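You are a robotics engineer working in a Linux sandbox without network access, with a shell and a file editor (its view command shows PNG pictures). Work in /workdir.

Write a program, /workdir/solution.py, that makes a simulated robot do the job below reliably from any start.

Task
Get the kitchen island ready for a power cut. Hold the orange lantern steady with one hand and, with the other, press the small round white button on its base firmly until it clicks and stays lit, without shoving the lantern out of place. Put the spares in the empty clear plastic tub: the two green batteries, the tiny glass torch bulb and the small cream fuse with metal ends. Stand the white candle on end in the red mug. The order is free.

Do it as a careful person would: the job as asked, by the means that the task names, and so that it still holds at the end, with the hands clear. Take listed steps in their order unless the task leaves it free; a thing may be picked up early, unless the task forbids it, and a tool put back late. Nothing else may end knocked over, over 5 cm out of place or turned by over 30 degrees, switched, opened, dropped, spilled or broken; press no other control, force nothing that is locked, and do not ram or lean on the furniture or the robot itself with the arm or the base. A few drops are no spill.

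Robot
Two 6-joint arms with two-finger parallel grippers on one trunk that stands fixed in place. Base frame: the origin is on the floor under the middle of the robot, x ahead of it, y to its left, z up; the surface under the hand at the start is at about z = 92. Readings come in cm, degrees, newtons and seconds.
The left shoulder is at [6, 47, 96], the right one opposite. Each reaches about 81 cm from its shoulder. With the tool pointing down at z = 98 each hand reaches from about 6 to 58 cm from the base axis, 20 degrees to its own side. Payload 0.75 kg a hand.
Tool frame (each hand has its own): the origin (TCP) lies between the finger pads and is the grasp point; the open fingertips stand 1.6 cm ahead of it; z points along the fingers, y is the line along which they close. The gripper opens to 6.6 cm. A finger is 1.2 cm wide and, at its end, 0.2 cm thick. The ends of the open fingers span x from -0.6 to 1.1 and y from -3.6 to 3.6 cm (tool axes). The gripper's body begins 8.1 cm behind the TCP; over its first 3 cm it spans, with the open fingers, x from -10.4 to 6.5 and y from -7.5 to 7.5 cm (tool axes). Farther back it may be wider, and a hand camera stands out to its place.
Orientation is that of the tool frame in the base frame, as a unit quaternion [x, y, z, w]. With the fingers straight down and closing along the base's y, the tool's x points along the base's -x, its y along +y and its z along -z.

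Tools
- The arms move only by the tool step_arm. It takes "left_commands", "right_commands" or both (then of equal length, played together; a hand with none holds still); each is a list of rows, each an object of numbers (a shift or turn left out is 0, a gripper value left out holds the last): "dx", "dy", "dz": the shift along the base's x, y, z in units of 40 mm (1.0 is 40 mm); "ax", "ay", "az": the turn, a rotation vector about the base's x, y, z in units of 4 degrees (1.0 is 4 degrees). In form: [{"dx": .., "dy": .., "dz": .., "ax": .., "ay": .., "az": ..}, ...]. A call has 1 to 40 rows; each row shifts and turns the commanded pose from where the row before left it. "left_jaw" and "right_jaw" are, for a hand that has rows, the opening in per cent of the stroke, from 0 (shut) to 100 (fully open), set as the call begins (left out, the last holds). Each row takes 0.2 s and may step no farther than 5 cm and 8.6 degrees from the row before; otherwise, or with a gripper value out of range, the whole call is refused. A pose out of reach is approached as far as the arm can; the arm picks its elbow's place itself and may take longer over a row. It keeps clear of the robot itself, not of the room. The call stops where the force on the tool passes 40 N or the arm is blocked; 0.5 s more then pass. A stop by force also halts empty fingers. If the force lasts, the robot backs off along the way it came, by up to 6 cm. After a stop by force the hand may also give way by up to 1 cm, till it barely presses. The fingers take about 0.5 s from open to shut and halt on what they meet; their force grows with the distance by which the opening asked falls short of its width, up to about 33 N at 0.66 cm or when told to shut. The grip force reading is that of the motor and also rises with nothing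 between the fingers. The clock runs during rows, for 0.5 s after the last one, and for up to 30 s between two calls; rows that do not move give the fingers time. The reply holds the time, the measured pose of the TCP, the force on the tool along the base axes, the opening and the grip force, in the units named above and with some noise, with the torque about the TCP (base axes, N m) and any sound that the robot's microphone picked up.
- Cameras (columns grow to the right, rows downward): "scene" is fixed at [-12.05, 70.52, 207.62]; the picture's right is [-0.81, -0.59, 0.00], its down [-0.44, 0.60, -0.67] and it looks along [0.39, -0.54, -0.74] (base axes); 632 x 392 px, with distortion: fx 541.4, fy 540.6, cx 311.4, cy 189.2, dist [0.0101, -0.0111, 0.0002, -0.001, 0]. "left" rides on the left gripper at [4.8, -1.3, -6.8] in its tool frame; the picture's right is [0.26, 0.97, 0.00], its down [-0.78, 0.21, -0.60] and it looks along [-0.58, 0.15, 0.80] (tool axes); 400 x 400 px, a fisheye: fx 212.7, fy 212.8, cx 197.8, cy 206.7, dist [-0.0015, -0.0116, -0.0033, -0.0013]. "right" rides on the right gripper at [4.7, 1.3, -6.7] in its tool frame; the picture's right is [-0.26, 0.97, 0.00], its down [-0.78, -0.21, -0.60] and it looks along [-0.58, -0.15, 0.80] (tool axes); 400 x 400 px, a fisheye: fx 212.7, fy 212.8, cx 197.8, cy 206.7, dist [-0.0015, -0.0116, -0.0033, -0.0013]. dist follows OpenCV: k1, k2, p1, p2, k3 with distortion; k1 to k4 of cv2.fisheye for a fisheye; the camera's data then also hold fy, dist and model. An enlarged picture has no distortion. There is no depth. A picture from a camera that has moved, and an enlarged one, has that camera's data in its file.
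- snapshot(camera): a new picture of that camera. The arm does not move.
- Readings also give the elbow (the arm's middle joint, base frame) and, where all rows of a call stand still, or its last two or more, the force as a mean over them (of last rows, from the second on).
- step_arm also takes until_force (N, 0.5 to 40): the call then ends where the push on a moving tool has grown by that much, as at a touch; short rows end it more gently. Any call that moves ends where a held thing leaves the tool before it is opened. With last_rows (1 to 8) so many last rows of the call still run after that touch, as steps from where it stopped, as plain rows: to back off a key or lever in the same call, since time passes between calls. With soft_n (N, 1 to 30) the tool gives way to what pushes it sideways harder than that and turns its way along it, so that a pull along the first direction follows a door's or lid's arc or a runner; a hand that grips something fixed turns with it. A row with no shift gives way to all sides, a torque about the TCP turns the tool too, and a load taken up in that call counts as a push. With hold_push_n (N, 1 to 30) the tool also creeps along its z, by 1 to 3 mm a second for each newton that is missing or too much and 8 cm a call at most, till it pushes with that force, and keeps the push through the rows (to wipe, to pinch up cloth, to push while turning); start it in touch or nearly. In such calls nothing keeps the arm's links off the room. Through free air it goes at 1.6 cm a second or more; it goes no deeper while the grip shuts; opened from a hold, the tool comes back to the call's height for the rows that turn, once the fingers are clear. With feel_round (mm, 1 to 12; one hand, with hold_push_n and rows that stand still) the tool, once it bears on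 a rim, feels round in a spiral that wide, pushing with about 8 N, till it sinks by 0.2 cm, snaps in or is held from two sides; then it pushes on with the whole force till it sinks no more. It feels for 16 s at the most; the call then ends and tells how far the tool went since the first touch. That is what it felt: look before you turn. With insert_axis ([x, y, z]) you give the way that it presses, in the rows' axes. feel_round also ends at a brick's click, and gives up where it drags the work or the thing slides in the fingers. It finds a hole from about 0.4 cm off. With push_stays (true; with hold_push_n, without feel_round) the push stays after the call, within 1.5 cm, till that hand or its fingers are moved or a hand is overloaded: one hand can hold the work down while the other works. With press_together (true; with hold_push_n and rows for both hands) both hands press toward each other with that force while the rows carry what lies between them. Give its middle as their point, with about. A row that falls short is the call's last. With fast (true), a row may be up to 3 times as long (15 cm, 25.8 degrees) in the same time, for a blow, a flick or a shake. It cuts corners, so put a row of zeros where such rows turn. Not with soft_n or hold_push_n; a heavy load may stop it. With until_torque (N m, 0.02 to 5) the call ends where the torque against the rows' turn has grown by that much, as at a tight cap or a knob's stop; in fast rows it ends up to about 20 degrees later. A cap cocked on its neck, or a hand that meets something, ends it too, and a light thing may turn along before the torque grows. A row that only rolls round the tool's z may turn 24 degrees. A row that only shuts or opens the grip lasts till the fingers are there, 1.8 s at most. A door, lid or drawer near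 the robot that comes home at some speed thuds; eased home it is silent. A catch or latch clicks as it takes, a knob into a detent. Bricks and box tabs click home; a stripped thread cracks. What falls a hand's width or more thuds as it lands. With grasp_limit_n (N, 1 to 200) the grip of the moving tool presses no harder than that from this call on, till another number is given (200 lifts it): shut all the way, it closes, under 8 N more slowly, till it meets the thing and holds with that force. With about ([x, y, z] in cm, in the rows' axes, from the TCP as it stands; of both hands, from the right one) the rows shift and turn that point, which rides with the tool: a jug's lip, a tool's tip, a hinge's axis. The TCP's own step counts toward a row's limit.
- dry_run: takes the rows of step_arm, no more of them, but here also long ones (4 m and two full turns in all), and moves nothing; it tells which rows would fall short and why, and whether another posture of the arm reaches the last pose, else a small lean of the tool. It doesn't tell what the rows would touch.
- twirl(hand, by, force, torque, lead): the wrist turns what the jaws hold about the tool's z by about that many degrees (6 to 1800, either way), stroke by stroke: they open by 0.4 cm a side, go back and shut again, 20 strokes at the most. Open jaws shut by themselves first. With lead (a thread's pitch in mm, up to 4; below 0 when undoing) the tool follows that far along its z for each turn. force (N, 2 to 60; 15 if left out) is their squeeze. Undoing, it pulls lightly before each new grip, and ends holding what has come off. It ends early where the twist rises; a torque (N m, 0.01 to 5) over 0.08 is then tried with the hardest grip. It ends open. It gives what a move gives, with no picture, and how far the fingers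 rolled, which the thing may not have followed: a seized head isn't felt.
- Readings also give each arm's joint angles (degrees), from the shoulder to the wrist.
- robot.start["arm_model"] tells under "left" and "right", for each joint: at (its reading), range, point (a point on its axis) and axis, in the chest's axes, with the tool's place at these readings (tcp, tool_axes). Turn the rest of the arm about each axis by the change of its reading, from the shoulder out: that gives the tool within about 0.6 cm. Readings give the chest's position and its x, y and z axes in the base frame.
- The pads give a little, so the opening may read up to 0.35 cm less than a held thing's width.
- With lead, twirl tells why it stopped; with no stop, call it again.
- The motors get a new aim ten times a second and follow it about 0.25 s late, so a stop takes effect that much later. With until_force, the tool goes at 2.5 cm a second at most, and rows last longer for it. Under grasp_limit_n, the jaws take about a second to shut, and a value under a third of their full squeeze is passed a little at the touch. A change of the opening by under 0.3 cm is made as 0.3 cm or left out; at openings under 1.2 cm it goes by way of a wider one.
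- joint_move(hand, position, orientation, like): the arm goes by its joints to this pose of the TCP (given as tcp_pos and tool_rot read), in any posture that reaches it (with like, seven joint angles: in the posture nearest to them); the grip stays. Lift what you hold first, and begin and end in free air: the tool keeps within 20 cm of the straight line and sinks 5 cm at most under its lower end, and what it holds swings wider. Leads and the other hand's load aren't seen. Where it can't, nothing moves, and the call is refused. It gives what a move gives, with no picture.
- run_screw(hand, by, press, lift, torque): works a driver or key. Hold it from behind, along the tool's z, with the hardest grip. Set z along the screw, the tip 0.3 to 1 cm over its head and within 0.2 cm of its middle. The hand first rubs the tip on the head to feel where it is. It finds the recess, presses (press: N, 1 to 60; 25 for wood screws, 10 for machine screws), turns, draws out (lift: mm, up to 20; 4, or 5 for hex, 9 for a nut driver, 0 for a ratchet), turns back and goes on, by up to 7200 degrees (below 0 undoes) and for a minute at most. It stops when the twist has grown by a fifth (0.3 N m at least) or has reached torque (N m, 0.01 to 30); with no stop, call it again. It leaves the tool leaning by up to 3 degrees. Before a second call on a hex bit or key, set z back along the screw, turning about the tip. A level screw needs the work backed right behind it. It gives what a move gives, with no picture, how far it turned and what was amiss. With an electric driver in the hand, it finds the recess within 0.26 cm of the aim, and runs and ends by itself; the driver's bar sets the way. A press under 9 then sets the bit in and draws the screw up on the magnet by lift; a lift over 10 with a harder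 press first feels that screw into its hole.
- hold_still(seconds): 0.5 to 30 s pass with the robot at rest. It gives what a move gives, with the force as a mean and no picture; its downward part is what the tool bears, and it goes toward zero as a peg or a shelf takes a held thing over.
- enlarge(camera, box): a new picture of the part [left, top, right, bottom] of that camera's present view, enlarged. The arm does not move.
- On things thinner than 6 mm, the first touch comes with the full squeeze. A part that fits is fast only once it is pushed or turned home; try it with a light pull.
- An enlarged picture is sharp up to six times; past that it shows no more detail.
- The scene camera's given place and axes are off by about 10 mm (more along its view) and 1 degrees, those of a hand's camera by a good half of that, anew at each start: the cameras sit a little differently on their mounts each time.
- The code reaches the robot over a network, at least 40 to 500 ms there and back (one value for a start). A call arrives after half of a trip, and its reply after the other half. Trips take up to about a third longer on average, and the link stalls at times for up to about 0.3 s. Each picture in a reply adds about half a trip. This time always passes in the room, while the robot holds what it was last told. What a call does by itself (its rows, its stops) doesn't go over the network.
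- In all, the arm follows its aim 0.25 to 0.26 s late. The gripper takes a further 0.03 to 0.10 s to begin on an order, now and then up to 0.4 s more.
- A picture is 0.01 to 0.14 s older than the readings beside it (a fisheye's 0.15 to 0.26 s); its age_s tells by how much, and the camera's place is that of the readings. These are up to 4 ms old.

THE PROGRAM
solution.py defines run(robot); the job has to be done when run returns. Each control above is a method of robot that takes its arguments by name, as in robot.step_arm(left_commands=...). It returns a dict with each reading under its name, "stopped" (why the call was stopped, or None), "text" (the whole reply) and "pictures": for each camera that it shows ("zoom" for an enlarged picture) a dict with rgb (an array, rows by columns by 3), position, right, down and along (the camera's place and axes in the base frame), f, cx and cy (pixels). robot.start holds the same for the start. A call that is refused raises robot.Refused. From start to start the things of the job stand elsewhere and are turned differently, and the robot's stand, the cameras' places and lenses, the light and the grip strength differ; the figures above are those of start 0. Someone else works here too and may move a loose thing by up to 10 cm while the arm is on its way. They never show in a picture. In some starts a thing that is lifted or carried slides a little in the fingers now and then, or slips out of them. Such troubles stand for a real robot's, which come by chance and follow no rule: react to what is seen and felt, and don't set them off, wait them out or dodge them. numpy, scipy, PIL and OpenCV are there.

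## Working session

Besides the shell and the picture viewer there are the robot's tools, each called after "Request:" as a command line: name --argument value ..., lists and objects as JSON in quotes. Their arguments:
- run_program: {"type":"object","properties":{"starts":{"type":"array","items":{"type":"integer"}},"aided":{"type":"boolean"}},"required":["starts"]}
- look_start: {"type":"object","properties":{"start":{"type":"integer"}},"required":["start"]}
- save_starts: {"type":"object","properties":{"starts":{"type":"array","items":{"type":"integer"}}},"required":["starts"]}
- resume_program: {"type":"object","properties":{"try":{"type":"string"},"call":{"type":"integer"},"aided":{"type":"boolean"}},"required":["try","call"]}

Start 0 reads:
time: 0.0
left_tcp_pos: [29.59, 19.58, 119.71]
left_tool_rot: [-0.001, 1.0, 0.004, -0.004]
left_ft_force: [-0.8, 0.5, -1.4]
left_ft_torque: [-0.07, -0.02, 0.0]
left_width: 6.6
left_finger_force: 0.1
left_joint angles: [49.3, 8.7, 0.0, 51.5, 0.1, 120.5, 49.4]
left_elbow: [12.82, 39.1, 124.8]
right_tcp_pos: [30.05, -47.0, 115.88]
right_tool_rot: [0.002, 1.0, 0.001, -0.002]
right_ft_force: [0.3, 0.2, -0.4]
right_ft_torque: [-0.01, 0.01, 0.01]
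right_width: 6.6
right_finger_force: 0.0
right_joint angles: [-0.1, -19.3, 0.0, 90.7, 0.1, 108.9, 0.1]
right_elbow: [1.72, -46.99, 126.3]
chest position: [0.0, 0.01, 96.0]
chest axes: [[1.0, 0.0, 0.0], [0.0, 1.0, 0.0], [0.0, 0.0, 1.0]]
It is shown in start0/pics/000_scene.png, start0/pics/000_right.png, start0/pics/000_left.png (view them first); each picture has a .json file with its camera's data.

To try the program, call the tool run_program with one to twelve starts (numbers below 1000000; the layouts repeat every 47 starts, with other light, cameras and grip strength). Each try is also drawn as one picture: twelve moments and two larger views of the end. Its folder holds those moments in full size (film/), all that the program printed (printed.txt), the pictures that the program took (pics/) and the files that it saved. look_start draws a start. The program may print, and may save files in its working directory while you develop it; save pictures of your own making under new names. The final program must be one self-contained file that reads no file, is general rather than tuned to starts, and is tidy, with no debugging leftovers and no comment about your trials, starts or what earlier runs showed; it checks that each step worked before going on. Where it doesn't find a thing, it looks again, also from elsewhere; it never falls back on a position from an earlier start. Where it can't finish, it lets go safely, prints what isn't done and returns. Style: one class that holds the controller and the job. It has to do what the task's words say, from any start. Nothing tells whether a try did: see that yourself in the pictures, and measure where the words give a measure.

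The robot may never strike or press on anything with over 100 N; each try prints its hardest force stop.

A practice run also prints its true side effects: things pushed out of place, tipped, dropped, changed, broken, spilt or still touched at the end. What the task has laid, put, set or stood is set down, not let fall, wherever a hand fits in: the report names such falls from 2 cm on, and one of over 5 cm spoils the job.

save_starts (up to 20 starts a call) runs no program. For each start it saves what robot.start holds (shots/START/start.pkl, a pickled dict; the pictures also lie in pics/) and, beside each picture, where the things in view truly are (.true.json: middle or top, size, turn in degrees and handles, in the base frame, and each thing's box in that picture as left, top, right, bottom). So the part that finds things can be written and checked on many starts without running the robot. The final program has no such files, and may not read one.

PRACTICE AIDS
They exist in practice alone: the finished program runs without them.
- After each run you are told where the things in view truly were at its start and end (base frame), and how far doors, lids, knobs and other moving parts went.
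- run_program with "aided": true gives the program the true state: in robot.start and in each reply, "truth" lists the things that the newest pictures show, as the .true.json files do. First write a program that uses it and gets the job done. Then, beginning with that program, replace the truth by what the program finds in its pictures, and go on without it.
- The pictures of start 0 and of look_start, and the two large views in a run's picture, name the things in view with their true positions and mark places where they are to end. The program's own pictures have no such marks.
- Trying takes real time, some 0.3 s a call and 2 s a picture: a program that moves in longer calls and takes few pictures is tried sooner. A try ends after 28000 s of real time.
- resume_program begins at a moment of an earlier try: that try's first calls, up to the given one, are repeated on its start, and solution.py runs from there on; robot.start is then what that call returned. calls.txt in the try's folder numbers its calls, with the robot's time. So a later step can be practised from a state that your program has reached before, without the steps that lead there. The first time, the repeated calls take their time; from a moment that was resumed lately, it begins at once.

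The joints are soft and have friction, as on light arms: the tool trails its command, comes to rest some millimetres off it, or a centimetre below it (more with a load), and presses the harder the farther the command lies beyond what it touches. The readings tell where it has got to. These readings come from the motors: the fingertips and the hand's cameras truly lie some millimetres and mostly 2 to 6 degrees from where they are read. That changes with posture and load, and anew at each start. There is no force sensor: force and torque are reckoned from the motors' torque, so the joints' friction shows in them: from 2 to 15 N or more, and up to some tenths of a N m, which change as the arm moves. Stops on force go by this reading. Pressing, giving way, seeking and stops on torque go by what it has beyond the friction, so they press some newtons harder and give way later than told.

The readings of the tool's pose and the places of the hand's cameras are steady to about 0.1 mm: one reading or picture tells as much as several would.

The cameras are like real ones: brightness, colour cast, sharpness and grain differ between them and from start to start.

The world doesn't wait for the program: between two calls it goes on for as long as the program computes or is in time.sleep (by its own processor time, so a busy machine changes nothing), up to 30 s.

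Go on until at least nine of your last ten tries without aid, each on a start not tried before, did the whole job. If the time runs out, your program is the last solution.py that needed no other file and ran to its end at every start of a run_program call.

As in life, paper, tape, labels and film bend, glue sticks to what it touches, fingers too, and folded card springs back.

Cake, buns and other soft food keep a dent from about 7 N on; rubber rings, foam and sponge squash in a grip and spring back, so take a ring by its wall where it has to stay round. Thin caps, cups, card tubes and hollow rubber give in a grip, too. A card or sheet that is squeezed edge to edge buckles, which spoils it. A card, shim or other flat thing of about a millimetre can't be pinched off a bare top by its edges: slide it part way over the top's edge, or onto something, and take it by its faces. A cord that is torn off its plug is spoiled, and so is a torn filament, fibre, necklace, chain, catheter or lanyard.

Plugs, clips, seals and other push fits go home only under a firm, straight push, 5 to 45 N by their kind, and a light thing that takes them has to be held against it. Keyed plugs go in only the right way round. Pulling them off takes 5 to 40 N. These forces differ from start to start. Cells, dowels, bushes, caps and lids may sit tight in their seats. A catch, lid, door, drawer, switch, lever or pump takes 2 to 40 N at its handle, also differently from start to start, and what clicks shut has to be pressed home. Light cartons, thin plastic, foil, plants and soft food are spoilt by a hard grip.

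```bash
cd /workdir; ls -laR . | head -50; cat start0/pics/*.json; nproc; free -g; python3 -V; python3 -c "import cv2, scipy, numpy; print(cv2.__version__, scipy.__version__, numpy.__version__)"; pip list 2>/dev/null
```

```text
.:
total 16
drwxr-xr-x  4 agent agent 4096 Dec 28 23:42 .
drwxr-xr-x 22 root  root  4096 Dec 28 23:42 ..
drwxr-xr-x  2 agent agent 4096 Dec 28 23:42 pics
drwxr-xr-x  3 agent agent 4096 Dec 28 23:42 start0

./pics:
total 8
drwxr-xr-x 2 agent agent 4096 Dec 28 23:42 .
drwxr-xr-x 4 agent agent 4096 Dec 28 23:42 ..

./start0:
total 12
drwxr-xr-x 3 agent agent 4096 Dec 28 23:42 .
drwxr-xr-x 4 agent agent 4096 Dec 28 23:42 ..
drwxr-xr-x 2 agent agent 4096 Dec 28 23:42 pics

./start0/pics:
total 904
drwxr-xr-x 2 agent agent   4096 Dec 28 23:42 .
drwxr-xr-x 3 agent agent   4096 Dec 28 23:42 ..
-rw-r--r-- 1 agent agent    272 Jan  1  1970 000_left.json
-rw-r--r-- 1 agent agent 236960 Jan  1  1970 000_left.png
-rw-r--r-- 1 agent agent    276 Jan  1  1970 000_right.json
-rw-r--r-- 1 agent agent 239858 Jan  1  1970 000_right.png
-rw-r--r-- 1 agent agent    275 Jan  1  1970 000_scene.json
-rw-r--r-- 1 agent agent 425327 Jan  1  1970 000_scene.png
{"position": [24.88, 18.39, 126.54], "right": [-0.2593, 0.9657, 0.0096], "down": [0.78, 0.2035, 0.5919], "along": [0.5696, 0.1609, -0.806], "f": 212.7, "cx": 197.8, "cy": 206.7, "fy": 212.8, "dist": [-0.0015, -0.0116, -0.0033, -0.0013], "model": "fisheye", "age_s": 0.209}{"position": [25.39, -45.83, 122.71], "right": [0.2581, 0.9661, 0.0002], "down": [0.7775, -0.2078, 0.5935], "along": [0.5735, -0.153, -0.8048], "f": 212.7, "cx": 197.8, "cy": 206.7, "fy": 212.8, "dist": [-0.0015, -0.0116, -0.0033, -0.0013], "model": "fisheye", "age_s": 0.232}{"position": [-12.05, 70.52, 207.62], "right": [-0.8079, -0.5894, 0.0], "down":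 [-0.4384, 0.601, -0.6683], "along": [0.3938, -0.5399, -0.7439], "f": 541.4, "cx": 311.4, "cy": 189.2, "fy": 540.6, "dist": [0.0101, -0.0111, 0.0002, -0.001, 0], "model": "radial", "age_s": 0.112}2
               total        used        free      shared  buff/cache   available
Mem:               3           0           3           0           0           3
Swap:              0           0           0
Python 3.13.15
4.12.0 1.16.1 2.3.5
```

View /workdir/start0/pics/000_scene.png

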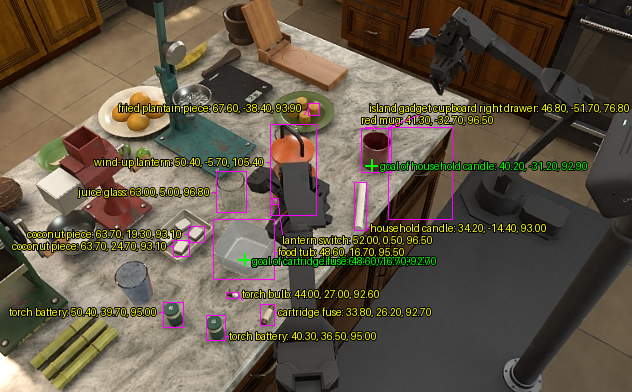

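View /workdir/start0/pics/000_right.png

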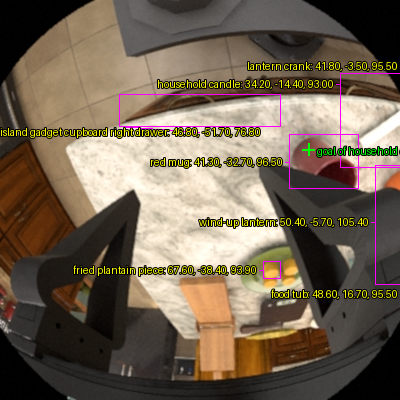

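View /workdir/start0/pics/000_left.png

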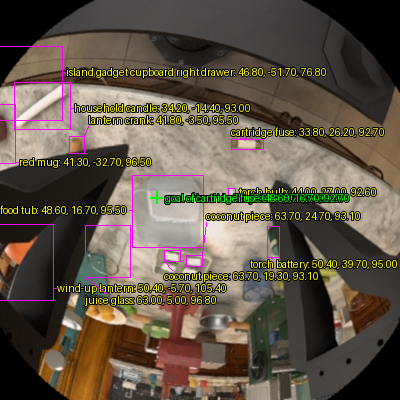

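Request:
save_starts --starts '[0,1,2,3,4,5,6,7,8,9,10,11,12,13,14,15,16,17,18,19]'

```text
shots/0: start.pkl, pics/000_scene.true.json, pics/000_right.true.json, pics/000_left.true.json
shots/1: start.pkl, pics/000_scene.true.json, pics/000_right.true.json, pics/000_left.true.json
shots/2: start.pkl, pics/000_scene.true.json, pics/000_right.true.json, pics/000_left.true.json
shots/3: start.pkl, pics/000_scene.true.json, pics/000_right.true.json, pics/000_left.true.json
shots/4: start.pkl, pics/000_scene.true.json, pics/000_right.true.json, pics/000_left.true.json
shots/5: start.pkl, pics/000_scene.true.json, pics/000_right.true.json, pics/000_left.true.json
shots/6: start.pkl, pics/000_scene.true.json, pics/000_right.true.json, pics/000_left.true.json
shots/7: start.pkl, pics/000_scene.true.json, pics/000_right.true.json, pics/000_left.true.json
shots/8: start.pkl, pics/000_scene.true.json, pics/000_right.true.json, pics/000_left.true.json
shots/9: start.pkl, pics/000_scene.true.json, pics/000_right.true.json, pics/000_left.true.json
shots/10: start.pkl, pics/000_scene.true.json, pics/000_right.true.json, pics/000_left.true.json
shots/11: start.pkl, pics/000_scene.true.json, pics/000_right.true.json, pics/000_left.true.json
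shots/12: start.pkl, pics/000_scene.true.json, pics/000_right.true.json, pics/000_left.true.json
shots/13: start.pkl, pics/000_scene.true.json, pics/000_right.true.json, pics/000_left.true.json
shots/14: start.pkl, pics/000_scene.true.json, pics/000_right.true.json, pics/000_left.true.json
shots/15: start.pkl, pics/000_scene.true.json, pics/000_right.true.json, pics/000_left.true.json
shots/16: start.pkl, pics/000_scene.true.json, pics/000_right.true.json, pics/000_left.true.json
shots/17: start.pkl, pics/000_scene.true.json, pics/000_right.true.json, pics/000_left.true.json
shots/18: start.pkl, pics/000_scene.true.json, pics/000_right.true.json, pics/000_left.true.json
shots/19: start.pkl, pics/000_scene.true.json, pics/000_right.true.json, pics/000_left.true.json
```

```bash
cd /workdir; ls shots/0/pics; cat shots/0/pics/000_scene.true.json; echo; cat shots/0/pics/000_left.true.json; echo; python3 -c "
import pickle
d=pickle.load(open('shots/0/start.pkl','rb'))
for k,v in d.items():
    if k=='pictures':
        for c,p in v.items():
            print(c,{a:(b.shape if hasattr(b,'shape') else b) for a,b in p.items()})
    else: print(k,repr(v))
"
```

```text
000_left.json
000_left.png
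000_left.true.json
000_right.json
000_right.png
000_right.true.json
000_scene.json
000_scene.png
000_scene.true.json
{"time_s": 0.0, "things": [{"name": "wind-up lantern", "centre": [50.4, -5.7, 105.4], "size": [12.0, 12.0, 26.8], "yaw": 166.0, "tilt": 0, "foot_top_z": [92.0, 118.8], "handles": [[50.4, -5.7, 118.2]], "box": [270, 124, 316, 215]}, {"name": "lantern switch", "centre": [52.0, 0.5, 96.5], "handles": [[52.0, 0.8, 96.5]], "moves": "slides", "axis": [-0.25, -0.97, 0.0], "now": -0.0, "shut_open": [0.0, 0.4], "box": [272, 198, 278, 204]}, {"name": "torch battery", "centre": [40.3, 36.5, 95.0], "size": [3.4, 3.4, 6.1], "yaw": -170.0, "tilt": 0, "foot_top_z": [92.0, 98.1], "box": [206, 315, 225, 340]}, {"name": "food tub", "centre": [48.6, 16.7, 95.5], "size": [12.0, 12.0, 7.0], "yaw": -78.0, "tilt": 0, "foot_top_z": [92.0, 99.0], "box": [213, 219, 274, 279]}, {"name": "torch battery", "centre": [50.4, 39.7, 95.0], "size": [3.4, 3.4, 6.1], "yaw": 106.0, "tilt": 0, "foot_top_z": [92.0, 98.1], "box": [163, 302, 183, 327]}, {"name": "torch bulb", "centre": [44.0, 27.0, 92.6], "size": [1.2, 2.8, 1.2], "yaw": -65.0, "tilt": 0, "foot_top_z": [92.0, 93.2], "box": [226, 292, 238, 298]}, {"name": "cartridge fuse", "centre": [33.8, 26.2, 92.7], "size": [1.4, 5.0, 1.4], "yaw": 15.0, "tilt": 0, "foot_top_z": [92.0, 93.4], "box": [260, 304, 274, 325]}, {"name": "household candle", "centre": [34.2, -14.4, 93.0], "size": [2.1, 16.0, 2.1], "yaw": -152.0, "tilt": 0, "foot_top_z": [92.0, 94.1], "box": [354, 182, 366, 230]}, {"name": "red mug", "centre": [41.3, -32.7, 96.5], "size": [11.7, 7.8, 9.0], "yaw": -53.0, "tilt": 0, "foot_top_z": [92.0, 101.0], "handles": [[44.4, -36.8, 97.1]], "box": [361, 128, 391, 172]}, {"name": "lantern crank", "centre": [41.8, -3.5, 95.5], "handles": [[41.2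, -3.4, 94.6]], "moves": "turns", "axis": [0.97, -0.25, 0.0], "pivot": [44.5, -4.2, 99.8], "now": 0.0, "shut_open": [0.0, 360.0]}, {"name": "island gadget cupboard right drawer", "centre": [46.8, -51.7, 76.8], "handles": [[29.5, -51.6, 78.4]], "moves": "slides", "axis": [-1.0, 0.0, 0.0], "now": 0.0, "shut_open": [0.0, 30.0], "box": [388, 127, 452, 219]}, {"name": "coconut piece", "centre": [63.7, 19.3, 93.1], "size": [3.4, 2.8, 1.5], "yaw": 96.0, "tilt": 0, "foot_top_z": [92.4, 93.9], "box": [188, 226, 204, 242]}, {"name": "juice glass", "centre": [63.0, 5.0, 96.8], "size": [7.4, 7.2, 9.5], "yaw": 90.0, "tilt": 0, "foot_top_z": [92.0, 101.5], "box": [216, 171, 246, 212]}, {"name": "coconut piece", "centre": [63.7, 24.7, 93.1], "size": [3.4, 2.8, 1.5], "yaw": 105.0, "tilt": 0, "foot_top_z": [92.4, 93.9], "box": [173, 240, 189, 256]}, {"name": "fried plantain piece", "centre": [67.6, -38.4, 93.9], "size": [3.6, 3.6, 2.8], "yaw": 90.0, "tilt": 0, "foot_top_z": [92.5, 95.3], "box": [308, 103, 319, 115]}]}
{"time_s": 0.0, "things": [{"name": "wind-up lantern", "centre": [50.4, -5.7, 105.4], "size": [12.0, 12.0, 26.8], "yaw": 166.0, "tilt": 0, "foot_top_z": [92.0, 118.8], "handles": [[50.4, -5.7, 118.2]], "box": [-11, 224, 53, 300]}, {"name": "lantern switch", "centre": [52.0, 0.5, 96.5], "handles": [[52.0, 0.8, 96.5]], "moves": "slides", "axis": [-0.25, -0.97, 0.0], "now": -0.0, "shut_open": [0.0, 0.4]}, {"name": "torch battery", "centre": [40.3, 36.5, 95.0], "size": [3.4, 3.4, 6.1], "yaw": -170.0, "tilt": 0, "foot_top_z": [92.0, 98.1]}, {"name": "food tub", "centre": [48.6, 16.7, 95.5], "size": [12.0, 12.0, 7.0], "yaw": -78.0, "tilt": 0, "foot_top_z": [92.0, 99.0], "box": [132, 175, 203, 247]}, {"name": "torch battery", "centre": [50.4, 39.7, 95.0], "size": [3.4, 3.4, 6.1],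 "yaw": 106.0, "tilt": 0, "foot_top_z": [92.0, 98.1], "box": [267, 226, 279, 257]}, {"name": "torch bulb", "centre": [44.0, 27.0, 92.6], "size": [1.2, 2.8, 1.2], "yaw": -65.0, "tilt": 0, "foot_top_z": [92.0, 93.2], "box": [228, 188, 235, 201]}, {"name": "cartridge fuse", "centre": [33.8, 26.2, 92.7], "size": [1.4, 5.0, 1.4], "yaw": 15.0, "tilt": 0, "foot_top_z": [92.0, 93.4], "box": [231, 139, 263, 149]}, {"name": "household candle", "centre": [34.2, -14.4, 93.0], "size": [2.1, 16.0, 2.1], "yaw": -152.0, "tilt": 0, "foot_top_z": [92.0, 94.1], "box": [14, 82, 70, 129]}, {"name": "red mug", "centre": [41.3, -32.7, 96.5], "size": [11.7, 7.8, 9.0], "yaw": -53.0, "tilt": 0, "foot_top_z": [92.0, 101.0], "handles": [[44.4, -36.8, 97.1]], "box": [-33, 104, 15, 163]}, {"name": "lantern crank", "centre": [41.8, -3.5, 95.5], "handles": [[41.2, -3.4, 94.6]], "moves": "turns", "axis": [0.97, -0.25, 0.0], "pivot": [44.5, -4.2, 99.8], "now": 0.0, "shut_open": [0.0, 360.0], "box": [69, 136, 84, 153]}, {"name": "island gadget cupboard right drawer", "centre": [46.8, -51.7, 76.8], "handles": [[29.5, -51.6, 78.4]], "moves": "slides", "axis": [-1.0, 0.0, 0.0], "now": 0.0, "shut_open": [0.0, 30.0], "box": [-24, 46, 62, 120]}, {"name": "coconut piece", "centre": [63.7, 19.3, 93.1], "size": [3.4, 2.8, 1.5], "yaw": 96.0, "tilt": 0, "foot_top_z": [92.4, 93.9], "box": [164, 250, 180, 261]}, {"name": "juice glass", "centre": [63.0, 5.0, 96.8], "size": [7.4, 7.2, 9.5], "yaw": 90.0, "tilt": 0, "foot_top_z": [92.0, 101.5], "box": [85, 225, 130, 277]}, {"name": "coconut piece", "centre": [63.7, 24.7, 93.1], "size": [3.4, 2.8, 1.5], "yaw": 105.0, "tilt": 0, "foot_top_z": [92.4, 93.9], "box": [186, 255, 202, 266]}, {"name": "fried plantain piece", "centre": [67.6, -38.4, 93.9], "size": [3.6, 3.6, 2.8],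 "yaw": 90.0, "tilt": 0, "foot_top_z": [92.5, 95.3]}]}
stopped None
text 'time: 0.0\nleft_tcp_pos: [29.59, 19.58, 119.71]\nleft_tool_rot: [-0.001, 1.0, 0.004, -0.004]\nleft_ft_force: [-0.8, 0.5, -1.4]\nleft_ft_torque: [-0.07, -0.02, 0.0]\nleft_width: 6.6\nleft_finger_force: 0.1\nleft_joint angles: [49.3, 8.7, 0.0, 51.5, 0.1, 120.5, 49.4]\nleft_elbow: [12.82, 39.1, 124.8]\nright_tcp_pos: [30.05, -47.0, 115.88]\nright_tool_rot: [0.002, 1.0, 0.001, -0.002]\nright_ft_force: [0.3, 0.2, -0.4]\nright_ft_torque: [-0.01, 0.01, 0.01]\nright_width: 6.6\nright_finger_force: 0.0\nright_joint angles: [-0.1, -19.3, 0.0, 90.7, 0.1, 108.9, 0.1]\nright_elbow: [1.72, -46.99, 126.3]\nchest position: [0.0, 0.01, 96.0]\nchest axes: [[1.0, 0.0, 0.0], [0.0, 1.0, 0.0], [0.0, 0.0, 1.0]]'
time 0.0
left_tcp_pos [29.59, 19.58, 119.71]
left_tool_rot [-0.001, 1.0, 0.004, -0.004]
left_ft_force [-0.8, 0.5, -1.4]
left_ft_torque [-0.07, -0.02, 0.0]
left_width 6.6
left_finger_force 0.1
left_joint angles [49.3, 8.7, 0.0, 51.5, 0.1, 120.5, 49.4]
left_elbow [12.82, 39.1, 124.8]
right_tcp_pos [30.05, -47.0, 115.88]
right_tool_rot [0.002, 1.0, 0.001, -0.002]
right_ft_force [0.3, 0.2, -0.4]
right_ft_torque [-0.01, 0.01, 0.01]
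right_width 6.6
right_finger_force 0.0
right_joint angles [-0.1, -19.3, 0.0, 90.7, 0.1, 108.9, 0.1]
right_elbow [1.72, -46.99, 126.3]
chest position [0.0, 0.01, 96.0]
chest axes [[1.0, 0.0, 0.0], [0.0, 1.0, 0.0], [0.0, 0.0, 1.0]]
scene {'position': (3,), 'right': (3,), 'down': (3,), 'along': (3,), 'f': 541.4, 'cx': 311.4, 'cy': 189.2, 'fy': 540.6, 'dist': (5,), 'model': 'radial', 'age_s': 0.112, 'rgb': (392, 632, 3)}
right {'position': (3,), 'right': (3,), 'down': (3,), 'along': (3,), 'f': 212.7, 'cx': 197.8, 'cy': 206.7, 'fy': 212.8, 'dist': (4,), 'model': 'fisheye', 'age_s': 0.232, 'rgb': (400, 400, 3)}
left {'position': (3,), 'right': (3,), 'down': (3,), 'along': (3,), 'f': 212.7, 'cx': 197.8, 'cy': 206.7, 'fy': 212.8, 'dist': (4,), 'model': 'fisheye', 'age_s': 0.209, 'rgb': (400, 400, 3)}
arm_model {'left': {'at': [49.27, 8.67, 0.0, 51.48, 0.1, 120.54, 49.41], 'range': [[-175.0, 175.0], [-104.0, 70.0], [0.0, 0.0], [2.0, 178.0], [-175.0, 175.0], [-105.0, 126.0], [-175.0, 175.0]], 'point': [[6.0, 47.0, -4.8], [6.0, 47.0, 0.0], [6.0, 47.0, 0.0], [12.79, 39.11, 28.76], [24.11, 25.97, 38.71], [29.77, 19.39, 43.69], [29.68, 19.48, 33.22]], 'axis': [[0.0, 0.0, -1.0], [0.7578, 0.6525, 0.0], [0.0, 0.0, 0.0], [0.7578, 0.6525, 0.0], [-0.5659, 0.6573, -0.4977], [0.7584, 0.6518, -0.0015], [0.0089, -0.0081, 0.9999]], 'slides': [False, False, False, False, False, False, False], 'tcp': [29.6, 19.56, 23.72], 'tool_axes': [[-1.0, -0.0024, 0.0081], [-0.0023, 1.0, 0.0081], [-0.0081, 0.0081, -0.9999]]}, 'right': {'at': [-0.08, -19.31, 0.0, 90.69, 0.1, 108.86, 0.1], 'range': [[-175.0, 175.0], [-104.0, 70.0], [0.0, 0.0], [2.0, 178.0], [-175.0, 175.0], [-105.0, 126.0], [-175.0, 175.0]], 'point': [[6.0, -47.0, -4.81], [6.0, -47.0, 0.0], [6.0, -47.0, 0.0], [1.7, -46.99, 30.28], [20.66, -47.02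, 36.67], [30.13, -47.03, 39.86], [30.09, -47.02, 29.38]], 'axis': [[0.0, 0.0, 1.0], [0.0013, 1.0, 0.0], [0.0, 0.0, 0.0], [0.0013, 1.0, 0.0], [0.9477, -0.0013, 0.3192], [0.0008, 1.0, 0.0016], [-0.0043, 0.0016, -1.0]], 'slides': [False, False, False, False, False, False, False], 'tcp': [30.05, -47.0, 19.88], 'tool_axes': [[-1.0, 0.0033, 0.0035], [0.0033, 1.0, 0.0016], [-0.0035, 0.0016, -1.0]]}}
```

Request:
look_start --start 1

```text
time: 0.0
left_tcp_pos: [31.88, 30.97, 119.82]
left_tool_rot: [0.0, 1.0, 0.003, -0.003]
left_ft_force: [0.1, -0.1, 0.3]
left_ft_torque: [0.04, 0.0, 0.03]
left_width: 6.59
left_finger_force: 0.0
left_joint angles: [31.8, -4.2, 0.0, 67.5, 0.0, 117.1, 31.7]
left_elbow: [9.2, 45.01, 126.4]
right_tcp_pos: [30.07, -47.02, 115.84]
right_tool_rot: [0.003, 1.0, 0.002, -0.003]
right_ft_force: [1.1, -0.5, 0.7]
right_ft_torque: [-0.01, 0.04, -0.01]
right_width: 6.59
right_finger_force: 0.1
right_joint angles: [-0.2, -19.2, 0.0, 90.7, 0.2, 108.8, 0.1]
right_elbow: [1.69, -47.0, 126.29]
chest position: [-0.0, -0.01, 96.01]
chest axes: [[1.0, 0.0, 0.0], [0.0, 1.0, 0.0], [0.0, 0.0, 1.0]]
pictures: runs/002_start1/pics/000_scene.png, runs/002_start1/pics/000_right.png, runs/002_start1/pics/000_left.png
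```

Request:
save_starts --starts '[20,21,22,23,24,25,26,27,28,29,30,31,32,33]'

```text
shots/20: start.pkl, pics/000_scene.true.json, pics/000_right.true.json, pics/000_left.true.json
shots/21: start.pkl, pics/000_scene.true.json, pics/000_right.true.json, pics/000_left.true.json
shots/22: start.pkl, pics/000_scene.true.json, pics/000_right.true.json, pics/000_left.true.json
shots/23: start.pkl, pics/000_scene.true.json, pics/000_right.true.json, pics/000_left.true.json
shots/24: start.pkl, pics/000_scene.true.json, pics/000_right.true.json, pics/000_left.true.json
shots/25: start.pkl, pics/000_scene.true.json, pics/000_right.true.json, pics/000_left.true.json
shots/26: start.pkl, pics/000_scene.true.json, pics/000_right.true.json, pics/000_left.true.json
shots/27: start.pkl, pics/000_scene.true.json, pics/000_right.true.json, pics/000_left.true.json
shots/28: start.pkl, pics/000_scene.true.json, pics/000_right.true.json, pics/000_left.true.json
shots/29: start.pkl, pics/000_scene.true.json, pics/000_right.true.json, pics/000_left.true.json
shots/30: start.pkl, pics/000_scene.true.json, pics/000_right.true.json, pics/000_left.true.json
shots/31: start.pkl, pics/000_scene.true.json, pics/000_right.true.json, pics/000_left.true.json
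shots/32: start.pkl, pics/000_scene.true.json, pics/000_right.true.json, pics/000_left.true.json
shots/33: start.pkl, pics/000_scene.true.json, pics/000_right.true.json, pics/000_left.true.json
```

```bash
cd /workdir; mkdir -p dev; cat > dev/montage.py <<'E'
import sys, cv2, numpy as np
def montage(files,out,cols=3,scale=1.0):
    ims=[cv2.imread(f) for f in files]
    h=max(i.shape[0] for i in ims); w=max(i.shape[1] for i in ims)
    rows=(len(ims)+cols-1)//cols
    M=np.zeros((rows*h,cols*w,3),np.uint8)
    for k,i in enumerate(ims):
        M[k//cols*h:k//cols*h+i.shape[0],k%cols*w:k%cols*w+i.shape[1]]=i
    if scale!=1: M=cv2.resize(M,None,fx=scale,fy=scale,interpolation=cv2.INTER_AREA if scale<1 else cv2.INTER_CUBIC)
    cv2.imwrite(out,M)
if __name__=='__main__':
    montage(sys.argv[4:],sys.argv[1],int(sys.argv[2]),float(sys.argv[3]))
E
python3 dev/montage.py dev/m.png 3 1 shots/{0,1,2,3,4,5,6,7,8}/pics/000_scene.png
```

```text
(no output)
```

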